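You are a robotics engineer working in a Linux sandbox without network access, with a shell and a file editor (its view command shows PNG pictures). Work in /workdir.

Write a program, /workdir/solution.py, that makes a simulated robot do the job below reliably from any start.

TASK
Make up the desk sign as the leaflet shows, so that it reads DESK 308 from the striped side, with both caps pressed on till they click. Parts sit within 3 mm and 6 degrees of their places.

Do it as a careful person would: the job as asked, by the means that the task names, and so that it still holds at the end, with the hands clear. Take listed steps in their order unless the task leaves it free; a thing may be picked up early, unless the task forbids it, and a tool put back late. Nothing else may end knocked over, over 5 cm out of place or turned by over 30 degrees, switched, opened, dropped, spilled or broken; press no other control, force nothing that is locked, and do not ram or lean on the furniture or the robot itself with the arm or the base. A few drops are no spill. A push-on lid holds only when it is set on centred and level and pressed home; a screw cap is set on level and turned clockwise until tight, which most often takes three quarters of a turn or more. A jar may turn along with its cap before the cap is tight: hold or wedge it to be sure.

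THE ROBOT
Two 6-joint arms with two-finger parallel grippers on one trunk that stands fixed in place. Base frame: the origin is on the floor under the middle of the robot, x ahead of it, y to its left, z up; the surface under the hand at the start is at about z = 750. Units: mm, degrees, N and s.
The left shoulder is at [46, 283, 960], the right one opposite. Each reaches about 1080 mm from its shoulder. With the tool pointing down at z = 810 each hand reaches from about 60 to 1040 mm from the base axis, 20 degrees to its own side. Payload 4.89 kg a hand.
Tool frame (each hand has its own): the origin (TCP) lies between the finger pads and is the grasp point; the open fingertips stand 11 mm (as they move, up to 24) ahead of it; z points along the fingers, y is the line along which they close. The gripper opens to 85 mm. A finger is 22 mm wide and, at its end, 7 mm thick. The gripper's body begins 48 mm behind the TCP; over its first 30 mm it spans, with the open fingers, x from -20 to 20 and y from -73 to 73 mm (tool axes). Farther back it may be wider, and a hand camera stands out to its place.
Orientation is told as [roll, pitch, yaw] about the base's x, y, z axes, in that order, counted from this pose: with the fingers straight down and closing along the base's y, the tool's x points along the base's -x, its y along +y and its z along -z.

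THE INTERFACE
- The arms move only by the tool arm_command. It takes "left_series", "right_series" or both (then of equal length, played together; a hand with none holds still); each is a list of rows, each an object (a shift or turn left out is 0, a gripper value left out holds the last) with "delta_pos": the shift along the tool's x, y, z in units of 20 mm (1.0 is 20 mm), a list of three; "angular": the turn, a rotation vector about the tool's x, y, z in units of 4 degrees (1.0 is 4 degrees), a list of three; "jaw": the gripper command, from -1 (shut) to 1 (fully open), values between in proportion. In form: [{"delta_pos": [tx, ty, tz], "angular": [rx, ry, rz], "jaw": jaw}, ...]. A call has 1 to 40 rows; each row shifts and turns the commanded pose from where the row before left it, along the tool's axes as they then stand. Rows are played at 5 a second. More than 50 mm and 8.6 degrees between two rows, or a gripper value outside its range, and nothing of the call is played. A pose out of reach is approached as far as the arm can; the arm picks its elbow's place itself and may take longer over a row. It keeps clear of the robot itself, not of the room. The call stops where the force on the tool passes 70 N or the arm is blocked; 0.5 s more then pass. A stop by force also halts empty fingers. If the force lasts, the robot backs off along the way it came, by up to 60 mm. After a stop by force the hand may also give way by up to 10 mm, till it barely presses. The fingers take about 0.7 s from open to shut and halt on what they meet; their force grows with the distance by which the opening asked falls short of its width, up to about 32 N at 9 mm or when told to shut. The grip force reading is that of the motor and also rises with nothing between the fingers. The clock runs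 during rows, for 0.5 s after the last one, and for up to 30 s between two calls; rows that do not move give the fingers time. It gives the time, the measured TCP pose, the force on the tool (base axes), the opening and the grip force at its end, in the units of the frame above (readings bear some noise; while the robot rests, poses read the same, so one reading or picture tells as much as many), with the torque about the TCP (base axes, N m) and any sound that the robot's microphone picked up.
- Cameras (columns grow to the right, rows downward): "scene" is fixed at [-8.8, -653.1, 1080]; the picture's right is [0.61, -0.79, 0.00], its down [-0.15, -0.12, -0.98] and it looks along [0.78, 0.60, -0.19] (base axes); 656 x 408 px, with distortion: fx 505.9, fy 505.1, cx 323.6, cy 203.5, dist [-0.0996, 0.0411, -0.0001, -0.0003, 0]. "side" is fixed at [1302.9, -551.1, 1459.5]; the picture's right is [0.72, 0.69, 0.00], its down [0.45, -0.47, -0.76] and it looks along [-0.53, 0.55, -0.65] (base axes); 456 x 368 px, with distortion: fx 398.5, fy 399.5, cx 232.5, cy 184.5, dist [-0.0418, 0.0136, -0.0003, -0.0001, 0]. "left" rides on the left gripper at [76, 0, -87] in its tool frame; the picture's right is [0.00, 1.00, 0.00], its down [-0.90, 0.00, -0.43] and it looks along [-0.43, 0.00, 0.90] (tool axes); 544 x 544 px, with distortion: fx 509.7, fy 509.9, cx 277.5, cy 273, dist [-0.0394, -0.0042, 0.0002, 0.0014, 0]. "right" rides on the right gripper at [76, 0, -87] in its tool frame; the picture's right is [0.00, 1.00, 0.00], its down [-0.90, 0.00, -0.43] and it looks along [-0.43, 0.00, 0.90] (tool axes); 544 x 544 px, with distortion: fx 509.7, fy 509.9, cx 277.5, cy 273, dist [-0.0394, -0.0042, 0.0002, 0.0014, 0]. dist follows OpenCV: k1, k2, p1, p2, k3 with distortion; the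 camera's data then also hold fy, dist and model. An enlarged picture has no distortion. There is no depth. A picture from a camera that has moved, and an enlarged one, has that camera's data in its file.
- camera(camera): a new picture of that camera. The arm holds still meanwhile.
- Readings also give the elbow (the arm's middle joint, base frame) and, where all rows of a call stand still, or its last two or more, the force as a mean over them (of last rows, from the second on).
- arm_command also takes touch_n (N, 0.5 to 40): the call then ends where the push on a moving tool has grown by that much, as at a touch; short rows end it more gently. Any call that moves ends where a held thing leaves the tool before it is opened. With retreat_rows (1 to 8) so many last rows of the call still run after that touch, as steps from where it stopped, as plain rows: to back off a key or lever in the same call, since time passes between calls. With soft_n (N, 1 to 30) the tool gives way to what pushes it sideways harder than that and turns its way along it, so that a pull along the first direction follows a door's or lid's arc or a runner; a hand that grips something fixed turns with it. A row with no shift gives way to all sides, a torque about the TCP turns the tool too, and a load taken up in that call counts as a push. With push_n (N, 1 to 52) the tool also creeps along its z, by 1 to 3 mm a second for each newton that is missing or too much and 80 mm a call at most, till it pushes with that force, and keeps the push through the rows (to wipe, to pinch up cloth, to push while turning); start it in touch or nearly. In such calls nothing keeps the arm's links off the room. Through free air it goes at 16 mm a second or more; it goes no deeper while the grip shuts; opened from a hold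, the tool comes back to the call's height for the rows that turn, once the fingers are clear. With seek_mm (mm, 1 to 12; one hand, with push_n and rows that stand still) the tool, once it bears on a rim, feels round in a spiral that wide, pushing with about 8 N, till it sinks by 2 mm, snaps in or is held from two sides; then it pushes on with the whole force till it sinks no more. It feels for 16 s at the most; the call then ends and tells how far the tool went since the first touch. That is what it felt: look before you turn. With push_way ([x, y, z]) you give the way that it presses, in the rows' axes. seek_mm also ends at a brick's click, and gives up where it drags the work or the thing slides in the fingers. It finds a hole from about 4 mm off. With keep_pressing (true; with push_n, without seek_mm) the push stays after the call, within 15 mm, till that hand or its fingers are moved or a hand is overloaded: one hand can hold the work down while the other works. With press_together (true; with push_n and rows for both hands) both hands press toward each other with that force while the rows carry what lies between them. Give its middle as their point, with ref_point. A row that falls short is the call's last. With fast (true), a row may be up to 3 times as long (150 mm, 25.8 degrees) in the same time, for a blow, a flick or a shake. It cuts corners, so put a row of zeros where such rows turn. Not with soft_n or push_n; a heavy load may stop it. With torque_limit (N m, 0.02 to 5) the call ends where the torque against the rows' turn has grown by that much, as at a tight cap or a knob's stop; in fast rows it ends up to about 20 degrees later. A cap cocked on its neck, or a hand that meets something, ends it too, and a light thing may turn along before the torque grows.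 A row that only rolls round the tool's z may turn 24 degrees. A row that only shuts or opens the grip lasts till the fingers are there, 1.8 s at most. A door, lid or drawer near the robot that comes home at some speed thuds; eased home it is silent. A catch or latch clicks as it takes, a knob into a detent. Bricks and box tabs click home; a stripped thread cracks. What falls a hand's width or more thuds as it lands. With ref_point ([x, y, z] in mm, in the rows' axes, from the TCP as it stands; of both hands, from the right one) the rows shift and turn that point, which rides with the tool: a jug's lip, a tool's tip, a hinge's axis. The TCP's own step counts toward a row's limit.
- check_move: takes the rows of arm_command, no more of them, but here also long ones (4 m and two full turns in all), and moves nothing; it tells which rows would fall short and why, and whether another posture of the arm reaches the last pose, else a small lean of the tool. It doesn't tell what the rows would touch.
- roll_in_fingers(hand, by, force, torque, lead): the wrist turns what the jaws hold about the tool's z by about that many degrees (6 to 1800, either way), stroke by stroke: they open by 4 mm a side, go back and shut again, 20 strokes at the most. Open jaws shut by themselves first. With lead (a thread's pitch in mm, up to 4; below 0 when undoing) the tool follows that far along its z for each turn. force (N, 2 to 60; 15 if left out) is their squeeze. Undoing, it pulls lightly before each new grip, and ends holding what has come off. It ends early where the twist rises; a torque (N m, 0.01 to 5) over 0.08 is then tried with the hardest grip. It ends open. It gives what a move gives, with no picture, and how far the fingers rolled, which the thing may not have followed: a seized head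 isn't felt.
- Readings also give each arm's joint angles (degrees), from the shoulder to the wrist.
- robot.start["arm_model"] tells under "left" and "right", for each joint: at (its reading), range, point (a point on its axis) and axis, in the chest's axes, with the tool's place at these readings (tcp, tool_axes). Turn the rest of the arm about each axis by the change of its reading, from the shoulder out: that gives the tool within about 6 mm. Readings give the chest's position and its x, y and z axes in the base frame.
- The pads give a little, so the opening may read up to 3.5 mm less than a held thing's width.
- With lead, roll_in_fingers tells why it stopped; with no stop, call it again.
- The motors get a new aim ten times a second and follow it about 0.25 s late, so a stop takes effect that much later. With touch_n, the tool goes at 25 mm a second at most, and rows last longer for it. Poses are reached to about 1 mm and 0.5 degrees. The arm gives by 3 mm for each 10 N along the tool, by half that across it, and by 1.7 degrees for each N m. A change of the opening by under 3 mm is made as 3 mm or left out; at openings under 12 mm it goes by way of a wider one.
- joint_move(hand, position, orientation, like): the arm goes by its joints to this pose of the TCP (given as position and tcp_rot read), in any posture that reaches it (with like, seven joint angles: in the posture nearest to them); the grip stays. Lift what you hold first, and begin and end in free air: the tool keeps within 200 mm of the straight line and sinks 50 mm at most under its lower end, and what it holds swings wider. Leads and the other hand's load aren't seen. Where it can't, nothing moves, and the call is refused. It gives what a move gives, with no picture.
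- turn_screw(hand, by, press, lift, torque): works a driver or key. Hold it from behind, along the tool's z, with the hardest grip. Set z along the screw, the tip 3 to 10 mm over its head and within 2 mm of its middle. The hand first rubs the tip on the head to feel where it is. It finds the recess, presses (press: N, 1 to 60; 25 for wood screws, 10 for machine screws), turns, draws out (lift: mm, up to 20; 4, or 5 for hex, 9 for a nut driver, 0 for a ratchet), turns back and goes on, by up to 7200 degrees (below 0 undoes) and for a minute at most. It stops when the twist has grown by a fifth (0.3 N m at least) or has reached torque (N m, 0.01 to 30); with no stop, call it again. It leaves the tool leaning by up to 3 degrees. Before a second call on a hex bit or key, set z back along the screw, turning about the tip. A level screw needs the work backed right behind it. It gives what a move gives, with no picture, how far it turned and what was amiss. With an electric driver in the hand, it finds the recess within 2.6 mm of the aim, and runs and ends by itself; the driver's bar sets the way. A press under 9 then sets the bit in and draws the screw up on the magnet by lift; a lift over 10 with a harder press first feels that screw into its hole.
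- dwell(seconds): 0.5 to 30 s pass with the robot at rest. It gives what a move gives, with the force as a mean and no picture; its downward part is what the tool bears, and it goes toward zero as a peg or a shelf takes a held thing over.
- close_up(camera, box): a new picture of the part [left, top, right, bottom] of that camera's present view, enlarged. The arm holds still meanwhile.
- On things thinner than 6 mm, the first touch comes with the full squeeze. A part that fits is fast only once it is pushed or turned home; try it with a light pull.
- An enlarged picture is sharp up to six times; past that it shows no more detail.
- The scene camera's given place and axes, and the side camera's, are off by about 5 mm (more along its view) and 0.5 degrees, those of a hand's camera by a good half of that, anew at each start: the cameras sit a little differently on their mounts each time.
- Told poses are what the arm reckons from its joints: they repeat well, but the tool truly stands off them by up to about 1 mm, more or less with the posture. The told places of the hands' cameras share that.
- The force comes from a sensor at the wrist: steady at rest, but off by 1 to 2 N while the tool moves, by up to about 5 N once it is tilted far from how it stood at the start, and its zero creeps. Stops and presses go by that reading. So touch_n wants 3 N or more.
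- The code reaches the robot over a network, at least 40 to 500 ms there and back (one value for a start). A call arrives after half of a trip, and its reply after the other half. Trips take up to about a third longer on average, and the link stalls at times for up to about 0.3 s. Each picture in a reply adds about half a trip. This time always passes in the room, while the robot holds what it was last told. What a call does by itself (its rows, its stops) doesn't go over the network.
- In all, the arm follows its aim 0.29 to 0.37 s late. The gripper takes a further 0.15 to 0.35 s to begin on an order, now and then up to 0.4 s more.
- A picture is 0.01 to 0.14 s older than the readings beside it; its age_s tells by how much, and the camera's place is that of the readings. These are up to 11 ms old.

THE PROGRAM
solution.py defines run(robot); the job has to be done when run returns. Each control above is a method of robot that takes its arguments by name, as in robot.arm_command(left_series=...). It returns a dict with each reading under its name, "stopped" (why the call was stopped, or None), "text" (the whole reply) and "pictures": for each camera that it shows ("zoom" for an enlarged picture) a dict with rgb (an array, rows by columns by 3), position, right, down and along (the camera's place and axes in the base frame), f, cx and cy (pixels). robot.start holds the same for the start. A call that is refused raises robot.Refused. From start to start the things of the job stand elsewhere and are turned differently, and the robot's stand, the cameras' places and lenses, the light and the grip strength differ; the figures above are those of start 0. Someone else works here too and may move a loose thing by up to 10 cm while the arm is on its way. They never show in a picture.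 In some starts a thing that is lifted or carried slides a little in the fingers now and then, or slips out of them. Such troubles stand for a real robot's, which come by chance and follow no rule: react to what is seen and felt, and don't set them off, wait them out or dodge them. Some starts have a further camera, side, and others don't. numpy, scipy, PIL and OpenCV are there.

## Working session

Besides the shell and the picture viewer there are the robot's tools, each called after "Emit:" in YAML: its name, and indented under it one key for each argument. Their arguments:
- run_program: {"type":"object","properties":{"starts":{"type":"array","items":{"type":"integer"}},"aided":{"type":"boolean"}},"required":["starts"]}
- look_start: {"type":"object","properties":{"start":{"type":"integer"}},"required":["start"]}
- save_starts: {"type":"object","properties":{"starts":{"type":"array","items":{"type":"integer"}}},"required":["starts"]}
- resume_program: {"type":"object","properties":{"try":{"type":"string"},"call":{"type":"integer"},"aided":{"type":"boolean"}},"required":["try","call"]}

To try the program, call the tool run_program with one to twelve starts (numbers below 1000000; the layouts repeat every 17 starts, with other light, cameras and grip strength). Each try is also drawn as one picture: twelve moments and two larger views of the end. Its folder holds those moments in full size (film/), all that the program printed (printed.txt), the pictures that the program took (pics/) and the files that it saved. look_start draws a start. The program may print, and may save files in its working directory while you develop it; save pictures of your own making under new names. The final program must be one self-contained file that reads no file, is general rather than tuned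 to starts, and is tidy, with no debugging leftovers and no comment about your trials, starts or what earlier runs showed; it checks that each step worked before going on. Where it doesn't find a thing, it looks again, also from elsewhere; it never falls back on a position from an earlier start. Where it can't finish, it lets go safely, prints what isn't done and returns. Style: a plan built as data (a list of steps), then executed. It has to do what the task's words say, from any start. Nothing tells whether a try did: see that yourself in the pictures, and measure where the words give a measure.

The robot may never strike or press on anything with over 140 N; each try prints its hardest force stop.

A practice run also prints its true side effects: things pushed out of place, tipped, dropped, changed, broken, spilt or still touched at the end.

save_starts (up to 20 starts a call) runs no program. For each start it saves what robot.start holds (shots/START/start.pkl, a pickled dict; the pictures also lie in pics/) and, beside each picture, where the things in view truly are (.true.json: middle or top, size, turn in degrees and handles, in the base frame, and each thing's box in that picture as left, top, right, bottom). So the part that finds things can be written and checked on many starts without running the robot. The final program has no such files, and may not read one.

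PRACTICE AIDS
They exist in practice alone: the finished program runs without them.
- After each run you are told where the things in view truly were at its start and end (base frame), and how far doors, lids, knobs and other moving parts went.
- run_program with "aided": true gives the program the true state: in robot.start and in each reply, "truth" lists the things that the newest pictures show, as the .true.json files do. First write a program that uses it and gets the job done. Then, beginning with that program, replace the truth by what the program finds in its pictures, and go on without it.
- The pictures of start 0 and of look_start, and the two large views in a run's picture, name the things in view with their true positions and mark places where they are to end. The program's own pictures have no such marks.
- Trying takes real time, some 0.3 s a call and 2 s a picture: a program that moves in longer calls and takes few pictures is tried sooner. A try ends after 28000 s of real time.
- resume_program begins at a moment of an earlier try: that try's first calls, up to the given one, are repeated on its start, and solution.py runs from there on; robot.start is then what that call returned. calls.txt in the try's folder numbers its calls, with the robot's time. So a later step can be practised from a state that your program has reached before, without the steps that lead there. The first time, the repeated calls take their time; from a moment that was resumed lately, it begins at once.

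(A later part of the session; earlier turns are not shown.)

```bash
cd /workdir && cat src/6_job.py; cat dev/x_drop.py; cat dev/harness.py; cat build.sh
```

```text
# ---------------------------------------------------------------------------------------------------
# The job
# ---------------------------------------------------------------------------------------------------

# Where each hand looks the desk over from: x, y to its own side, height above the desk, pitch ahead.
LOOKOUTS = ((770, 130, 350, 0), (770, 410, 350, 0), (600, 410, 370, 30), (520, 410, 430, 0),
            (640, 210, 420, -25), (520, 130, 430, 0), (600, 130, 370, 30))

# Where a part does not go in: the radii with which it is rubbed on the rim, and the shifts along the stand to try.
RUBS = (1.3, 2.3)
PROBES = (0, 0, 2, -2)

TRIES = 6


class Job:
    """What is known of the desk, and the actions on it. One hand works while the other rests."""

    def __init__(self, robot):
        self.hands = [Hand(robot, 'left'), Hand(robot, 'right')]
        self.stand = None
        self.things = []
        self.spots = []
        self.seated = []
        self.clicked = []
        self.free = None
        self.surveys = 0
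        self.stale = True

    def seat(self, step):
        return self.stand.pose @ frame(step.seat)

    def parts(self, stand_pose):
        return [Thing(shape_of(step.part), stand_pose @ frame(step.seat)) for step in self.seated]

    def sign(self):
        return [self.stand] + self.parts(self.stand.pose) if self.stand else []

    def railed(self):
        return any(step.part == 'rail' for step in self.seated)

    def obstacles(self, *but):
        """Boxes round all that is in the way, but for some things or hands. A hand counts while it has a load."""
        loads = [hand.held() for hand in self.hands if hand.load and hand not in but]
        things = [thing for thing in self.sign() + self.things + loads if thing not in but]
        return ROOM + solids(things) + [solid for load in loads for solid in load.holder]

    def undone(self):
        return [step for step in PLAN if step not in (self.clicked if step.clicks else self.seated)]

    def park(self, hands):
        for hand in hands:
            if norm(hand.pose[:3, 3] - hand.rest[:3, 3]) > 20:
                hand.travel(hand.rest, self.obstacles(hand))

    def go(self, hand, pose):
        self.park(other for other in self.hands if other is not hand and not other.load)
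        hand.travel(pose, self.obstacles(hand))

    # ----- Looking -----

    def circle(self, hands, thing, sights):
        """Views of a thing at several (heading, tilt, distance), by the hand that gets there best."""
        middle, boxes = thing.corners.mean(axis=0), self.obstacles(*hands)
        tours = [(hand, [hand.viewpoint(middle, *sight, boxes) for sight in sights]) for hand in hands]
        hand, tour = min(tours, key=lambda each: sum(min(off, 150) for off, _ in each[1])
                         + 0.05 * norm(middle - each[0].arm.base))
        views = []
        for _, pose in tour:
            if pose is not None:
                self.go(hand, pose)
                if not hand.load:
                    hand.open(85)
                views.append(hand.look(thing.corners))
        return views

    def overview(self):
        """Views of the whole desk, from other places each time."""
        aside = 45 * min(self.surveys, 1) * frame(turn=137 * self.surveys * Z)[:3, 0]
        self.surveys += 1
        views = []
        for hand in self.hands:
            for x, y, height, pitch in LOOKOUTS:
                pose = frame(aside + (x, y * np.sign(hand.arm.base[1]), DESK), (180 - pitch) * Y)
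                self.go(hand, hand.arm.raised(pose, DESK + height))
                hand.open(85)
                views.append(hand.look())
        return views

    def true_camera(self, hand):
        """Finds how a hand's camera sits on its mount, from views of the stand from all round."""
        ahead = bearing(self.stand.position - hand.arm.base)
        sights = ((-135, 28, 250), (-70, 52, 340), (-30, 26, 340), (30, 52, 250), (70, 26, 250), (135, 40, 340))
        views = self.circle([hand], self.stand, [(ahead + turn, tilt, distance) for turn, tilt, distance in sights])
        fits = [fit(STAND, self.stand.pose, [view], (14, 14, 12, 0, 0, 3), solids(self.things)) for view in views]
        fits = [each for each in fits if each.support > 0.55 and each.weakest > 0.45]
        if len(fits) < 4:
            raise Trouble('the stand was not seen clearly')
        self.stand.pose = calibrate(fits, hand.mount)
        hand.calibrated = True

    def find_stand(self, views):
        """Finds the stand. Tiles may hide its stripe, so once it has any it is taken to face as it did."""
        guesses = likely_poses(STAND, views, solids(self.things))
        if self.seated:
            guesses = [guess @ frame(turn=180 * Z * (guess[:3, 0] @ self.stand.pose[:3, 0] < 0))
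                       for guess in guesses + [self.stand.pose]]
        fits = [fit(STAND, guess, views, (4, 4, 0, 0, 0, 2), solids(self.things + self.parts(guess))) for guess in guesses]
        if not fits:
            raise Trouble('the stand was not found')
        rough = [hand for hand in self.hands if not hand.calibrated]
        found = fits[self.surveys // 3 % len(fits)] if rough else max(fits, key=lambda each: each.support + each.weakest)
        self.stand = Thing(STAND, found.pose)
        for hand in rough[::-1]:
            self.true_camera(hand)

    def survey(self):
        """Finds everything on the desk anew."""
        views = self.overview()
        before, self.things = self.things, find_leaflet(raised_print(views))
        self.find_stand(views)
        self.things += find_blocks(views, self.sign() + self.things)
        if not self.railed():
            self.things += find_rail(views, self.sign() + self.things)
        self.things += find_strays(views, self.stand, self.sign() + self.things)
        missed = [thing for thing in before if thing.shape in (RAIL, CAP, *TILES)
                  and not near(solids(self.things), thing.position, 5)]
        self.spots = [thing for thing in self.things if thing.label == 'spot'] + missed
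        self.things = [thing for thing in self.things if thing.label != 'spot']
        self.free = free_radius(views)

    def examine(self, thing):
        """Looks at a thing from three sides to learn what it is and just how it lies."""
        heading = bearing(thing.position)
        if thing.shape in TILES and abs(thing.pose[2, 1]) < 0.7:
            heading = bearing(thing.pose[:3, 1])
        spread = 50 if thing.label and not near(solids(self.sign()), thing.position, 50) else 110
        views = self.circle(self.hands, thing, [(heading + turn, 42, 280) for turn in (-spread, 0, spread)])
        return bool(views) and identify(thing, views, self.obstacles(thing))

    def candidates(self, step):
        """Things that may be a step's part, likeliest first. Spots are looked into only as they come up."""
        shape, seat = shape_of(step.part), self.seat(step)[:3, 3]
        kin = [thing for thing in self.things if thing.shape is shape]
        kin.sort(key=lambda thing: (not thing.label, norm(thing.position - seat)))
        others = [thing for thing in kin if thing.label not in (step.part, '')]
        yield from (thing for thing in kin if thing not in others)
        if shape is CAP:
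            self.spots.sort(key=lambda spot: abs(np.log(spot.shape.half[:2].max() / 11)))
        while self.spots and shape is not RAIL:
            half = shape.half.max() * np.array([0.8, 0.8, 0.3]) + 15
            thing = Thing(Shape([box(-half, half)]), frame(self.spots.pop(0).position))
            if self.examine(thing) and self.examine(thing):
                self.things.append(thing)
                if thing.shape is shape:
                    yield thing
        yield from others

    def find(self, step):
        """The part for a step, freshly examined. A tile that is out of its block may have its print hidden."""
        blocks = solids(thing for thing in self.things if thing.label == 'block')
        for thing in self.candidates(step):
            if not self.examine(thing):
                if thing.label == step.part:
                    raise Trouble(f'the {thing.name} is not where it was')
            elif thing.label == step.part:
                return thing
            elif thing.shape is shape_of(step.part) and not thing.label and distances(thing.corners + 4 * Z, blocks).all():
                return thing
        raise Trouble(f'the {step.part} was not found')

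    def track_stand(self, views, covers):
        boxes = solids(self.sign()[1:] + self.things + covers)
        found = fit(RAILED_STAND if self.railed() else STAND, self.stand.pose, views, (6, 6, 0, 0, 0, 2), boxes)
        if found.support < 0.5 or found.weakest < 0.35:
            raise Trouble('the stand is not where it was')
        self.stand.pose = found.pose

    def inspect(self, step, hands):
        """Looks for a step's part at its place; tells whether it is there. If it lies askew, it counts as loose."""
        shape = shape_of(step.part)
        across = bearing(self.stand.pose[:3, 1] * np.sign(self.stand.pose[:3, 1] @ self.stand.position))
        views = self.circle(hands, self.stand, ((across - 35, 55, 290), (across + 35, 30, 290)))
        self.track_stand(views, [Thing(shape, self.seat(step))])
        seat, boxes = self.seat(step), solids(self.sign() + self.things)
        tilt = min(15, np.degrees(step.depth / shape.half[0]))
        for lift, spread in ((0, (1.5, 1.5, 2, 1, 1, 0.5)), (step.depth / 2, (4, 3, step.depth, 4, tilt, 1))):
            found = fit(shape, shifted(seat, lift * Z), views, spread, boxes)
            if found.support > 0.55 and found.weakest > 0.35:
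                error = inverse(seat) @ found.pose
                if norm(error[:3, 3]) < 2.6 and norm(turn_of(error)[:2]) < 5:
                    self.seated.append(step)
                else:
                    self.things.append(Thing(shape, found.pose, step.part))
                return True
        return False

    # ----- Handling -----

    def grasp(self, move, thing, boxes):
        """Takes hold of a thing, looking before the approach and again before the fingers shut."""
        hand, shape = move.hand, thing.shape
        thing.pose = move.start
        ready = drawn_back(thing.pose @ move.grip @ frame(-STAND_OFF * Z), shape.half @ np.abs(move.grip[:3, 0]))
        self.go(hand, hand.lookout(ready, np.outer((40, -40, 0), ready[:3, 1]), boxes))
        hand.open(move.opening)
        spread = level_spread(thing.pose, 4, 0 if shape is CAP else 2)
        found = fit(shape, thing.pose, [hand.look(thing.corners)], spread, boxes)
        if found.support < 0.4:
            raise Trouble(f'the {thing.name} is not where it was')
        if found.weakest > 0.4:
            thing.pose = found.pose
        grasp = thing.pose @ move.grip
        touched = hand.feel(grasp @ frame(-STAND_OFF * Z), force=7, pace=10) or hand.feel(grasp, force=7)
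        hand.follow([], settle=1)
        found = fit(shape, thing.pose, [hand.look(thing.corners)], np.r_[3 * np.abs(move.grip[:3, 1]).round(), 0, 0, 0], boxes)
        if touched or found.support < 0.35 or norm(found.pose[:3, 3] - thing.position) > 2:
            hand.move(hand.aim @ frame(-STAND_OFF * Z))
            raise Trouble(f'the {thing.name} did not come between the fingers')
        held = inverse(hand.pose) @ thing.pose
        hand.shut()
        if not -3.5 < hand.opening - grip_width(shape, move.grip) < 2 or hand.opening < 2:
            self.let_go(hand, move.opening)
            raise Trouble(f'the fingers did not close on the {thing.name}')
        held = turned(held, np.degrees(np.cross((held @ move.grip)[:3, 1], Y)), held[:3, 3])
        hand.load = Thing(shape, shifted(held, -held[1, 3] * Y), thing.label)

    def pick(self, move, thing):
        self.grasp(move, thing, self.obstacles(thing))
        self.things.remove(thing)
        move.hand.move(shifted(move.hand.aim, 30 * Z))

    def show(self, giver, taker):
        """Holds the load out for the other hand's camera, to read it and to learn just how it is held."""
        self.go(giver, offering(giver, taker))
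        thing, facing = giver.held(), bearing(giver.arm.base - taker.arm.base)
        sights = [(facing + turn, tilt, 190 + thing.shape.half[0]) for turn, tilt in ((-45, 65), (0, 78), (45, 65))]
        views = self.circle([taker], thing, sights)
        found = fit(thing.shape, thing.pose, views, (4, 4, 4, 4, 2, 4), thing.holder)
        if found.support < 0.45 or found.weakest < 0.3:
            raise Trouble(f'the {thing.name} was not seen in the fingers')
        thing.pose = found.pose
        if not thing.label:
            read_tile(thing, views, [])
        giver.load = Thing(thing.shape, inverse(giver.pose) @ thing.pose, thing.label)

    def hand_over(self, giver, step):
        """Passes a part to the other hand; gives that hand's move."""
        taker = next(hand for hand in self.hands if hand is not giver)
        if not giver.load.label:
            self.show(giver, taker)
        self.show(giver, taker)
        thing, boxes = giver.held(), self.obstacles(giver)
        move = self.plan_seating([taker], thing, step, boxes) or plan_halt([taker], thing, self.free, boxes)
        if not move:
            raise Trouble(f'the {thing.name} cannot be handed over')
        self.grasp(move, thing, boxes + thing.holder)
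        self.let_go(giver, giver.opening + RELEASE)
        return move

    def let_go(self, hand, opening):
        hand.open(opening)
        hand.move(hand.aim @ frame(-STAND_OFF * Z))

    def set_down(self, hand, pose):
        """Stands the load on the desk, feeling for it."""
        load, goal = hand.load, pose @ inverse(hand.load.pose)
        self.go(hand, shifted(goal, 40 * Z))
        if not hand.feel(shifted(goal, 4 * Z), force=4):
            hand.feel(shifted(goal, -3 * Z), force=3, pace=1)
        thing = Thing(load.shape, frame(np.r_[hand.held().position[:2], pose[2, 3]], pose[:3, :3]), load.label)
        self.let_go(hand, hand.opening + (RELEASE if hand.opening > 10 else 4))
        self.things.append(thing)

    def lower(self, hand, goal, entry):
        """Lowers the load from its entry's height till it bears, rubbing it about while it is short of its goal."""
        half = hand.load.shape.half
        above = shifted(goal, (entry + 3) * Z)
        if not hand.feel(above):
            hand.align(above, apply(hand.load.pose, [(-half[0], 0, -half[2]), (half[0], 0, -half[2])]))
            hand.sink(goal[2, 3] - 3, force=4)
        for rub in RUBS:
            if hand.pose[2, 3] - goal[2, 3] > 2:
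                hand.push(4, [*ring(0, rub, 7 + round(2 * rub)), 0])
                hand.sink(goal[2, 3] - 3, force=3)
        if hand.pose[2, 3] - goal[2, 3] < entry - 3.5:
            hand.sink(goal[2, 3] - 5, force=8)

    def insert(self, hand, step, end):
        """Puts the load into its place, after a last look at both of them from beside it."""
        within = inverse(self.stand.pose) @ end
        hover = (105 - step.seat[2] + hand.load.shape.half[2]) * Z
        for probe in PROBES:
            goal = self.stand.pose @ within @ inverse(hand.load.pose)
            front = goal[:3, 1] * np.copysign(55, -goal[:3, 1] @ self.stand.pose[:3, 1])
            ready = drawn_back(shifted(goal, hover), hand.load.shape.half @ np.abs(hand.load.pose[0, :3]))
            self.go(hand, hand.lookout(ready, (front, -front), self.obstacles(hand)))
            view = hand.look()
            slide = hand.gauge(view)
            self.track_stand([view], [Thing(hand.load.shape, shifted(hand.held().pose, -slide * Z))])
            goal = self.stand.pose @ frame(probe * X) @ within @ inverse(hand.load.pose)
            self.go(hand, hand.arm.raised(goal, goal[2, 3] + hover[2] + slide))
            self.lower(hand, goal, step.depth + slide)
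            if hand.pose[2, 3] - goal[2, 3] < slide + min(step.depth - 3.5, 6.5):
                self.let_go(hand, hand.opening + RELEASE)
                return
            hand.move(shifted(hand.aim, 25 * Z))
        raise Trouble(f'the {step.part} does not go in')

    def poise(self, hand, pose):
        """Brings the shut fingertips over a pose and lowers them till they touch."""
        self.go(hand, hand.arm.raised(pose, DESK + 130))
        hand.shut()
        hand.move(shifted(pose, 10 * Z))
        hand.sounds = ''
        hand.feel(shifted(pose, -18 * Z), force=4, pace=2)

    def drag(self, thing):
        """Draws a thing that cannot be gripped where it lies into the open, under the fingertips."""
        boxes = self.obstacles(thing)
        top = thing.position + (thing.shape.half / np.maximum(np.abs(thing.pose[2, :3]), 0.01)).min() * Z
        for shift in ways_out(thing, boxes):
            touch = plan_touch(self.hands, np.linspace(top, top + shift, 3) + 8 * Z, boxes)
            if touch:
                hand, pose = touch
                self.poise(hand, pose)
                hand.push(3, np.linspace(0 * shift, shift, 12))
                hand.move(hand.arm.raised(hand.aim, hand.aim[2, 3] + 30))
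                thing.pose = shifted(thing.pose, shift)
                return
        raise Trouble(f'the {thing.name} cannot be got at where it is')

    def press(self, step):
        """Presses a cap with the shut fingertips, harder each time, till it clicks."""
        touch = plan_touch(self.hands, [apply(self.seat(step), (CAP.half[2] + 14) * Z)], self.obstacles())
        if not touch:
            raise Trouble('the cap is out of reach')
        hand, above = touch
        self.poise(hand, above)
        for force in (15, 30, 42, 52, 52):
            if not hand.clicked():
                hand.push(force, [0] * 8)
        hand.move(shifted(above, 15 * Z))
        if not hand.clicked():
            self.seated.remove(step)
            raise Trouble('the cap did not click')
        self.clicked.append(step)

    def plan_seating(self, hands, thing, step, boxes):
        return plan_move(hands, thing, alike(thing.shape, self.seat(step)), boxes) if thing.label == step.part else None

    def advance(self, step):
        """Brings a step's part to its seat, or else to a place on the desk from which that is easier."""
        thing = self.find(step)
        boxes = self.obstacles(thing)
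        farther_first = sorted(self.hands, key=lambda hand: -norm(hand.arm.base - self.seat(step)[:3, 3]))
        move = (self.plan_seating(self.hands, thing, step, boxes) or plan_lift(farther_first, thing, boxes)
                or plan_halt(self.hands, thing, self.free, boxes))
        if not move:
            self.drag(thing)
            return
        self.pick(move, thing)
        hand, _, end, _, _ = self.hand_over(move.hand, step) if move.end is None else move
        if norm(end[:3, 3] - self.seat(step)[:3, 3]) > 1:
            self.set_down(hand, end)
            return
        hand.sounds = ''
        self.insert(hand, step, end)
        if step.clicks and hand.clicked():
            self.seated.append(step)
            self.clicked.append(step)
        elif not self.inspect(step, [hand]):
            raise Trouble(f'the {step.part} is not in its place')

    def unload(self):
        """Puts whatever a hand still holds on a free place of the desk, upright if it can."""
        for hand in self.hands:
            if hand.load:
                shape, grip, boxes = hand.load.shape, inverse(hand.load.pose), self.obstacles(hand)
                places = list(free_places(shape, self.free, boxes, hand.pose[:3, 3]))
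                ups = [Z] * int(grip[2, 2] < -0.45) + [upward(frame(turn=180 * X) @ hand.load.pose)]
                poses = (pose for up, place in itertools.product(ups, places)
                         for pose in sorted(desk_poses(shape, up, place), key=lambda pose: strain(hand, pose @ grip))
                         if workable(hand, shifted(pose @ grip, 2 * Z), hand.opening, hand.opening + RELEASE, boxes))
                pose = next(poses, None)
                if pose is None:
                    raise Trouble(f'there is no place to put the {hand.load.name} down')
                self.set_down(hand, pose)

    def attempt(self, step):
        """One try at a step; after any trouble the desk is looked over first."""
        if self.stale:
            self.unload()
            self.survey()
            if self.surveys > 1:
                self.inspect(step, self.hands)
            self.stale = False
        if step not in self.seated:
            self.advance(step)
        if step in self.seated and step in self.undone():
            self.press(step)

    def work(self):
        for step in PLAN:
            for _ in range(TRIES):
                try:
                    if step in self.undone():
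                        self.attempt(step)
                except Trouble as trouble:
                    print(f'{step.name}: {trouble}')
                    self.stale = True
            if step in self.undone() and not step.clicks:
                break
        for _ in range(3):
            try:
                self.unload()
                self.park(self.hands)
            except Trouble as trouble:
                print(f'clearing away: {trouble}')


def run(robot):
    job = Job(robot)
    job.work()
    print('Not done: ' + ', '.join(step.name for step in job.undone()) if job.undone() else 'The sign is made up.')
# experiment: let parts fall on the way, to exercise the recovery
_insert0=Job.insert; _dropped=set(); _rng=[None]
DROP_P=0.62
def insert(self,hand,step,end):
    if _rng[0] is None: _rng[0]=np.random.default_rng(int(np.asarray(hand.robot.start['pictures']['left']['rgb']).sum()))
    r=_rng[0]
    if step not in _dropped:
        _dropped.add(step)
        if r.random()<DROP_P:
            goal=end@inverse(hand.load.pose); u=r.random()
            hover=shifted(goal,(105-step.seat[2]+hand.load.shape.half[2])*Z)
            if u<0.55: pose=shifted(hover,(hand.pose[:3,3]-hover[:3,3])*(1,1,0)*r.uniform(0.2,1))
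            elif u<0.88: pose=shifted(hover,goal[:3,1]*np.copysign(55,-goal[:3,1]@self.stand.pose[:3,1]))
            else: pose=shifted(hover,r.normal(0,5,3)*(1,1,0))
            self.go(hand,hand.arm.raised(pose,DESK+120))
            hand.open(hand.opening+14); hand.follow([],settle=8)
            note('DROP',step.part,pose[:3,3].round())
            raise Trouble('dropped for test')
    _insert0(self,hand,step,end)
Job.insert=insert
def work(self):
    for step in PLAN:
        for _ in range(6):
            try:
                if step in self.undone(): self.attempt(step)
            except Trouble as trouble: self.stale=True
        note('STEP',step.part,'FAILED' if step in self.undone() else 'ok')
        if step in self.undone() and step.part=='rail': break
    self.unload(); self.park(self.hands)
Job.work=work
# ---- dev harness (not part of the final program) ----
import warnings; warnings.filterwarnings('ignore',message='Gimbal')
import sys, time, pickle, traceback, os
np.set_printoptions(suppress=True, precision=1, linewidth=200)
_LOG=open('log.txt','w',buffering=1)
def log(*a): print(*a,file=_LOG)
def ps(p): return f"{p[:3,3].round(1)}{Rotation.from_matrix(p[:3,:3]).as_euler('ZYX',degrees=True).round(1)}"
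_S=dict(n=0,truth={},job=None,views=[],clock=0,notes=[])
def note(*a):
    log('NOTE',*a); _S['notes'].append(f"{_S['clock']:.0f}s "+' '.join(map(str,a)))
class Proxy:
    def __init__(s,r): s.r=r; s.start=r.start; s.Refused=r.Refused
    def tr(s,r):
        T=r.get('truth') or []
        for t in T:
            k=(tuple(t['centre']),t.get('yaw'),t.get('tilt'))
            old=_S['truth'].setdefault(t['name'],[])
            if k not in old[-2:]:
                old.append(k); log('      TRUE',t['name'],*k)
    def arm_command(s,**k):
        _S['n']+=1
        r=s.r.arm_command(**k); side='left' if 'left_series' in k else 'right'; rows=k[side+'_series']; _S['clock']=r['clock']; _S['text']=r['text']
        o={a:b for a,b in k.items() if 'series' not in a and a!='push_way'}
        log(f"    #{_S['n']} t{r['clock']} {side[0]} n{len(rows)}",o or '',rows[0].get('jaw',''),r[side+'_position'],r[side+'_tcp_rot'],'F',r[side+'_wrist_force'],'w',r[side+'_gripper_width'],r[side+'_grip_force'],(r['stopped'] or '')[:70],r.get('heard') or '')
        if r.get('heard') and r['heard']!='snap': note('heard',r['heard'])
        s.tr(r); return r
    def close_up(s,**k):
        _S['n']+=1
        r=s.r.close_up(**k); _S['pic']=r['pictures']['zoom']; s.tr(r); return r
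    def __getattr__(s,n): return getattr(s.r,n)
_look=Hand.look
def look(self,*a,**k):
    v=_look(self,*a,**k); v.n=_S['n']; log(f"    #{v.n} PIC {self.side} f{v.focal:.0f}")
    _S['views'].append(dict(n=v.n,side=self.side,pic={a:b for a,b in _S['pic'].items() if a!='rgb'},pose=self.pose,opening=self.opening,load=None if not self.load else (self.load.label,self.load.pose)))
    return v
Hand.look=look
_names={STAND:'STAND',RAIL:'RAIL',CAP:'CAP',WORD_TILE:'WORD',DIGIT_TILE:'DIGIT'}
_fit=fit; _S['fits']=[]
def fit(shape,pose,views,spread,boxes=()):
    f=_fit(shape,pose,views,spread,boxes); d=inverse(pose)@f.pose
    log(f"   fit{len(_S['fits'])}",_names.get(shape,'BLOCK'),[v.n for v in views][:4],ps(f.pose),'d',d[:3,3],turn_of(d),f'sup {f.support:.2f} {f.weakest:.2f} n',sum(len(t.points) for t in f.traces))
    _S['fits'].append((_names.get(shape,'BLOCK'),pose,[v.n for v in views],spread,[tuple(b) for b in boxes]))
    return f
def _show(a):
    if isinstance(a,Thing): return f'<{_names.get(a.shape,"")} {a.label} {ps(a.pose)}>'
    if isinstance(a,Step): return a.name
    if isinstance(a,Hand): return a.side
    if isinstance(a,Move): return f'move({a.hand.side} grip {ps(a.grip)} to {a.end is not None and ps(a.end)})'
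    if isinstance(a,np.ndarray) and a.shape==(4,4): return ps(a)
    if isinstance(a,(bool,np.bool_,float,int)): return str(a)
    return ''
def _wrap(name):
    f=getattr(Job,name)
    def g(self,*a,**k):
        _S['job']=self; log('>>',name,*map(_show,a)); t=time.process_time()
        try: r=f(self,*a,**k)
        except Trouble as e:
            if not hasattr(e,'seen'): e.seen=1; note('TROUBLE in',name,e)
            raise
        log('<<',name,_show(r),*(map(_show,a) if name=='examine' else ()),f'cpu {time.process_time()-t:.1f}')
        if name=='survey':
            for t in self.things: log('   thing',_show(t),t.shape.half)
            for h in self.hands: log('   mount',h.mount[:3,3],turn_of(h.mount))
        if name in ('set_down','hand_over','drag'): note(name)
        return r
    setattr(Job,name,g)
for _n in ('survey','examine','pick','insert','sits','press','set_down','advance','unload','regauge','inspect','lower','show','hand_over','drag','grasp'):
    if hasattr(Job,_n): _wrap(_n)
_run=run
def run(robot):
    try: _run(Proxy(robot))
    except Exception: note('CRASH',traceback.format_exc())
    j=_S['job']
    pickle.dump(dict(views=_S['views'],fits=_S['fits'],mounts={h.side:h.mount for h in j.hands}),open('dump.pkl','wb'))
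    open('notes.txt','w').write('\n'.join(_S['notes']+[f"END {_S['clock']}s undone {len(j.undone())}"])+'\n')
#!/bin/bash
# build.sh [extra dev files...]  -> solution.py
cd /workdir
python3 - "$@" <<'PY'
import glob,sys
parts=[open(f).read().rstrip('\n') for f in sorted(glob.glob('src/[0-9]*.py'))+sys.argv[1:]]
open('solution.py','w').write('\n\n\n'.join(parts)+'\n')
PY
python3 -m py_compile solution.py && wc -l solution.py; rm -rf __pycache__
```

```bash
cd /workdir && ./build.sh dev/x_drop.py dev/harness.py && cat dev/nt dev/lg && ls runs | tail -12
```

```text
1821 solution.py
#!/bin/bash
for d in /workdir/runs/$1_start*; do echo "== ${d##*start}"; grep -v "dropped for test\|heard thud\|^  *[\^~]*$\|^    \|in g$\|in run$\|in work$\|in attempt$" $d/notes.txt | sed -e 's/TROUBLE in //; s/the //g; s/File "[^"]*", //; s/Traceback.*//; s/\. / /g' | tr '\n' '|' | cut -c1-${W:-1100}; echo; done
#!/bin/bash
# lg run from to [grep -v pattern]
f=/workdir/runs/$1/log.txt
grep -n '' $f | sed -n "$2,$3p" | sed -e 's/stopped in row/STOP/' -e 's/(\(right\|left\) hand): the force on the tool chan.*/touch/' -e 's/  */ /g' -e "s/'//g" -e 's/\. / /g' -e 's/\.\]/]/g' -e 's/\[ /[/g' -e 's/, / /g'| grep -v "${4:-XXXX}" | cut -c1-${W:-150}
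020_start23
020_start25
020_start26
020_start27
021_start28
021_start29
021_start30
021_start31
021_start32
021_start33
021_start35
021_start38
```

View /workdir/start0/pics/000_side.png

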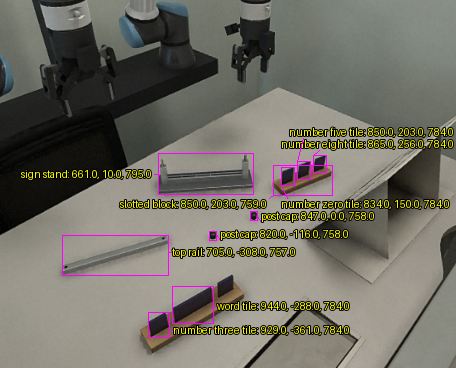

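Emit:
run_program:
  starts: [28,29,30,31,32,33,35,38]
  aided: true

```text
start 28: the program ran to its end; ended at 1398 s after 654 calls; force stops 0; side effects: none; picture: runs/022_start28/film.png
truly, at the start (base frame, mm): sign stand middle [696.0, 112.0, 795.0], turned -106.0 degrees; word tile middle [862.0, -269.0, 784.0], turned -57.0 degrees; number three tile middle [903.0, -332.0, 784.0], turned -57.0 degrees; number zero tile middle [835.0, 157.0, 784.0], turned -103.0 degrees; number eight tile middle [859.0, 264.0, 784.0], turned -103.0 degrees; top rail middle [654.0, -179.0, 757.0], turned 136.0 degrees; post cap middle [750.0, -340.0, 758.0], turned 137.0 degrees; post cap middle [792.0, -424.0, 758.0], turned 97.0 degrees; number five tile middle [847.0, 211.0, 784.0], turned -103.0 degrees; slotted block middle [847.0, 211.0, 759.0], turned -103.0 degrees; number six tile middle [821.0, -206.0, 784.0], turned -57.0 degrees; desk sign leaflet middle [1077.0, 365.0, 883.0], turned -74.0 degrees
truly, at the end (base frame, mm): sign stand middle [696.0, 112.0, 795.0], turned -106.0 degrees; word tile middle [713.0, 168.0, 794.0], turned -106.0 degrees; number three tile middle [695.0, 108.0, 794.0], turned -106.0 degrees; number zero tile middle [684.0, 70.0, 794.0], turned -106.0 degrees; number eight tile middle [673.0, 33.0, 794.0], turned -106.0 degrees; top rail middle [696.0, 112.0, 829.0], turned -107.0 degrees; post cap middle [750.0, -340.0, 758.0], turned 137.0 degrees; post cap middle [792.0, -424.0, 758.0], turned 97.0 degrees
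Not done: the top rail on the posts, the left cap pressed on, the right cap pressed on

start 29: the program ran to its end; ended at 1381 s after 631 calls; force stops 0; side effects: none; picture: runs/022_start29/film.png
truly, at the start (base frame, mm): sign stand middle [837.0, 37.0, 795.0], turned -179.0 degrees; word tile middle [827.0, -223.0, 784.0], turned -109.0 degrees; number three tile middle [803.0, -294.0, 784.0], turned -109.0 degrees; number zero tile middle [814.0, 309.0, 784.0], turned -114.0 degrees; number eight tile middle [858.0, 410.0, 784.0], turned -114.0 degrees; top rail middle [667.0, 88.0, 757.0], turned 92.0 degrees; post cap middle [1019.0, -133.0, 758.0], turned 84.0 degrees; post cap middle [729.0, -146.0, 758.0], turned -52.0 degrees; number five tile middle [836.0, 359.0, 784.0], turned -114.0 degrees; slotted block middle [836.0, 359.0, 759.0], turned -114.0 degrees; number six tile middle [851.0, -152.0, 784.0], turned -109.0 degrees; slotted block middle [827.0, -223.0, 759.0], turned -109.0 degrees
truly, at the end (base frame, mm): sign stand middle [837.0, 37.0, 795.0], turned -179.0 degrees; word tile middle [895.0, 38.0, 794.0], turned -179.0 degrees; number three tile middle [832.0, 37.0, 794.0], turned -179.0 degrees; number zero tile middle [793.0, 37.0, 794.0], turned -179.0 degrees; number eight tile middle [754.0, 36.0, 794.0], turned -179.0 degrees; top rail middle [837.0, 37.0, 825.0], turned -179.0 degrees; post cap middle [947.0, 38.0, 840.0], turned 85.0 degrees; post cap middle [727.0, 36.0, 840.0], turned -86.0 degrees
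The sign is made up.

start 30: the program ran to its end; ended at 1104 s after 407 calls; force stops 0; side effects: none; picture: runs/022_start30/film.png
truly, at the start (base frame, mm): sign stand middle [890.0, -44.0, 795.0], turned 91.0 degrees; word tile middle [874.0, -367.0, 784.0], turned -94.0 degrees; number three tile middle [869.0, -442.0, 784.0], turned -94.0 degrees; number zero tile middle [835.0, 139.0, 784.0], turned -92.0 degrees; number eight tile middle [839.0, 249.0, 784.0], turned -92.0 degrees; top rail middle [683.0, -3.0, 757.0], turned -93.0 degrees; post cap middle [783.0, -117.0, 758.0], turned 51.0 degrees; post cap middle [774.0, 28.0, 758.0], turned -90.0 degrees; number five tile middle [837.0, 194.0, 784.0], turned -92.0 degrees; slotted block middle [837.0, 194.0, 759.0], turned -92.0 degrees
truly, at the end (base frame, mm): sign stand middle [890.0, -44.0, 795.0], turned 91.0 degrees; word tile middle [892.0, -102.0, 794.0], turned 91.0 degrees; number three tile middle [890.0, -40.0, 794.0], turned 91.0 degrees; number zero tile middle [889.0, 0.0, 794.0], turned 92.0 degrees; number eight tile middle [888.0, 38.0, 794.0], turned 91.0 degrees; top rail middle [823.0, -63.0, 757.0], turned -89.0 degrees; post cap middle [783.0, -117.0, 758.0], turned 51.0 degrees; post cap middle [774.0, 28.0, 758.0], turned -90.0 degrees
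Not done: the top rail on the posts, the left cap pressed on, the right cap pressed on

start 31: the program ran to its end; ended at 3428 s after 1333 calls; force stops 0; side effects: none; picture: runs/022_start31/film.png
truly, at the start (base frame, mm): sign stand middle [852.0, 34.0, 795.0], turned 53.0 degrees; word tile middle [908.0, -292.0, 784.0], turned -94.0 degrees; number three tile middle [903.0, -367.0, 784.0], turned -94.0 degrees; number zero tile middle [809.0, 222.0, 784.0], turned -121.0 degrees; number eight tile middle [866.0, 316.0, 784.0], turned -121.0 degrees; top rail middle [638.0, 47.0, 757.0], turned 61.0 degrees; post cap middle [780.0, -132.0, 758.0], turned -89.0 degrees; post cap middle [936.0, -153.0, 758.0], turned 97.0 degrees; number five tile middle [837.0, 269.0, 784.0], turned -121.0 degrees; number six tile middle [914.0, -217.0, 784.0], turned -94.0 degrees; slotted block middle [837.0, 269.0, 759.0], turned -121.0 degrees; slotted block middle [908.0, -292.0, 759.0], turned -94.0 degrees
truly, at the end (base frame, mm): sign stand middle [852.0, 34.0, 795.0], turned 53.0 degrees; word tile middle [816.0, -12.0, 794.0], turned 53.0 degrees; number three tile middle [854.0, 37.0, 794.0], turned 52.0 degrees; number zero tile middle [855.0, -210.0, 752.0], turned -81.0 degrees; number eight tile middle [901.0, 99.0, 794.0], turned 53.0 degrees; top rail middle [909.0, -48.0, 757.0], turned 69.0 degrees; post cap middle [780.0, -132.0, 758.0], turned -89.0 degrees; post cap middle [936.0, -153.0, 758.0], turned 97.0 degrees
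Not done: the 0 tile in its slot, the top rail on the posts, the left cap pressed on, the right cap pressed on

start 32: the program ran to its end; ended at 1443 s after 669 calls; force stops 0; side effects: none; picture: runs/022_start32/film.png
truly, at the start (base frame, mm): sign stand middle [869.0, -198.0, 795.0], turned -173.0 degrees; word tile middle [659.0, -345.0, 784.0], turned -93.0 degrees; number three tile middle [655.0, -420.0, 784.0], turned -93.0 degrees; number zero tile middle [876.0, 21.0, 784.0], turned -52.0 degrees; number eight tile middle [809.0, 109.0, 784.0], turned -52.0 degrees; top rail middle [632.0, -21.0, 757.0], turned 67.0 degrees; post cap middle [792.0, -52.0, 758.0], turned 134.0 degrees; post cap middle [767.0, -341.0, 758.0], turned -131.0 degrees; number six tile middle [663.0, -270.0, 784.0], turned -93.0 degrees; slotted block middle [659.0, -345.0, 759.0], turned -93.0 degrees; number five tile middle [843.0, 65.0, 784.0], turned -52.0 degrees; slotted block middle [843.0, 65.0, 759.0], turned -52.0 degrees
truly, at the end (base frame, mm): sign stand middle [871.0, -198.0, 795.0], turned -173.0 degrees; word tile middle [929.0, -191.0, 794.0], turned -173.0 degrees; number three tile middle [866.0, -199.0, 794.0], turned -173.0 degrees; number zero tile middle [827.0, -203.0, 794.0], turned -173.0 degrees; number eight tile middle [789.0, -208.0, 794.0], turned -173.0 degrees; top rail middle [871.0, -198.0, 825.0], turned 7.0 degrees; post cap middle [980.0, -185.0, 840.0], turned -31.0 degrees; post cap middle [761.0, -212.0, 840.0], turned -169.0 degrees
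The sign is made up.

start 33: the program ran to its end; ended at 1781 s after 768 calls; force stops 0; side effects: none; picture: runs/022_start33/film.png
truly, at the start (base frame, mm): sign stand middle [676.0, 7.0, 795.0], turned 64.0 degrees; word tile middle [793.0, -310.0, 784.0], turned -55.0 degrees; number three tile middle [836.0, -371.0, 784.0], turned -55.0 degrees; number zero tile middle [878.0, 162.0, 784.0], turned -61.0 degrees; number eight tile middle [825.0, 258.0, 784.0], turned -61.0 degrees; top rail middle [955.0, 196.0, 757.0], turned 98.0 degrees; post cap middle [913.0, -224.0, 758.0], turned 89.0 degrees; post cap middle [864.0, -81.0, 758.0], turned 179.0 degrees; number five tile middle [852.0, 210.0, 784.0], turned -61.0 degrees; slotted block middle [852.0, 210.0, 759.0], turned -61.0 degrees; number six tile middle [750.0, -248.0, 784.0], turned -55.0 degrees; slotted block middle [793.0, -310.0, 759.0], turned -55.0 degrees
truly, at the end (base frame, mm): sign stand middle [579.0, 17.0, 795.0], turned 65.0 degrees; word tile middle [554.0, -36.0, 794.0], turned 65.0 degrees; number three tile middle [581.0, 22.0, 794.0], turned 65.0 degrees; number zero tile middle [597.0, 57.0, 794.0], turned 65.0 degrees; number eight tile middle [613.0, 92.0, 794.0], turned 65.0 degrees; top rail middle [579.0, 17.0, 825.0], turned 65.0 degrees; post cap middle [625.0, 117.0, 840.0], turned 133.0 degrees; post cap middle [533.0, -83.0, 840.0], turned -144.0 degrees
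The sign is made up.

start 35: the program ran to its end; ended at 2686 s after 1091 calls; force stops 0; side effects: none; picture: runs/022_start35/film.png
truly, at the start (base frame, mm): sign stand middle [527.0, -291.0, 795.0], turned -68.0 degrees; word tile middle [891.0, -411.0, 784.0], turned -104.0 degrees; number three tile middle [873.0, -484.0, 784.0], turned -104.0 degrees; number zero tile middle [630.0, 113.0, 784.0], turned -116.0 degrees; number eight tile middle [678.0, 212.0, 784.0], turned -116.0 degrees; top rail middle [795.0, 7.0, 757.0], turned -120.0 degrees; post cap middle [777.0, -195.0, 758.0], turned 0.0 degrees; post cap middle [843.0, -198.0, 758.0], turned 122.0 degrees; number five tile middle [654.0, 163.0, 784.0], turned -116.0 degrees; slotted block middle [654.0, 163.0, 759.0], turned -116.0 degrees
truly, at the end (base frame, mm): sign stand middle [527.0, -291.0, 795.0], turned -68.0 degrees; word tile middle [504.0, -237.0, 794.0], turned -68.0 degrees; number three tile middle [528.0, -295.0, 794.0], turned -67.0 degrees; number zero tile middle [543.0, -331.0, 794.0], turned -68.0 degrees; number eight tile middle [558.0, -367.0, 794.0], turned -68.0 degrees; top rail middle [527.0, -291.0, 825.0], turned 113.0 degrees; post cap middle [468.0, -202.0, 770.0], turned -146.0 degrees; post cap middle [485.0, -189.0, 840.0], turned 144.0 degrees
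Not done: the right cap pressed on

start 38: the program ran to its end; ended at 1819 s after 840 calls; force stops 0; side effects: none; picture: runs/022_start38/film.png
truly, at the start (base frame, mm): sign stand middle [891.0, 24.0, 795.0], turned 110.0 degrees; word tile middle [932.0, -282.0, 784.0], turned -107.0 degrees; number three tile middle [910.0, -353.0, 784.0], turned -107.0 degrees; number zero tile middle [893.0, 223.0, 784.0], turned -77.0 degrees; number eight tile middle [869.0, 330.0, 784.0], turned -77.0 degrees; top rail middle [688.0, 16.0, 757.0], turned -111.0 degrees; post cap middle [800.0, -341.0, 758.0], turned -28.0 degrees; post cap middle [728.0, -132.0, 758.0], turned 118.0 degrees; slotted block middle [932.0, -282.0, 759.0], turned -107.0 degrees; number five tile middle [881.0, 276.0, 784.0], turned -77.0 degrees
truly, at the end (base frame, mm): sign stand middle [891.0, 24.0, 795.0], turned 110.0 degrees; word tile middle [911.0, -31.0, 794.0], turned 110.0 degrees; number three tile middle [890.0, 28.0, 794.0], turned 110.0 degrees; number zero tile middle [876.0, 64.0, 794.0], turned 110.0 degrees; number eight tile middle [863.0, 101.0, 794.0], turned 110.0 degrees; top rail middle [891.0, 24.0, 825.0], turned 110.0 degrees; post cap middle [854.0, 127.0, 840.0], turned -8.0 degrees; post cap middle [929.0, -79.0, 840.0], turned 137.0 degrees
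The sign is made up.
```

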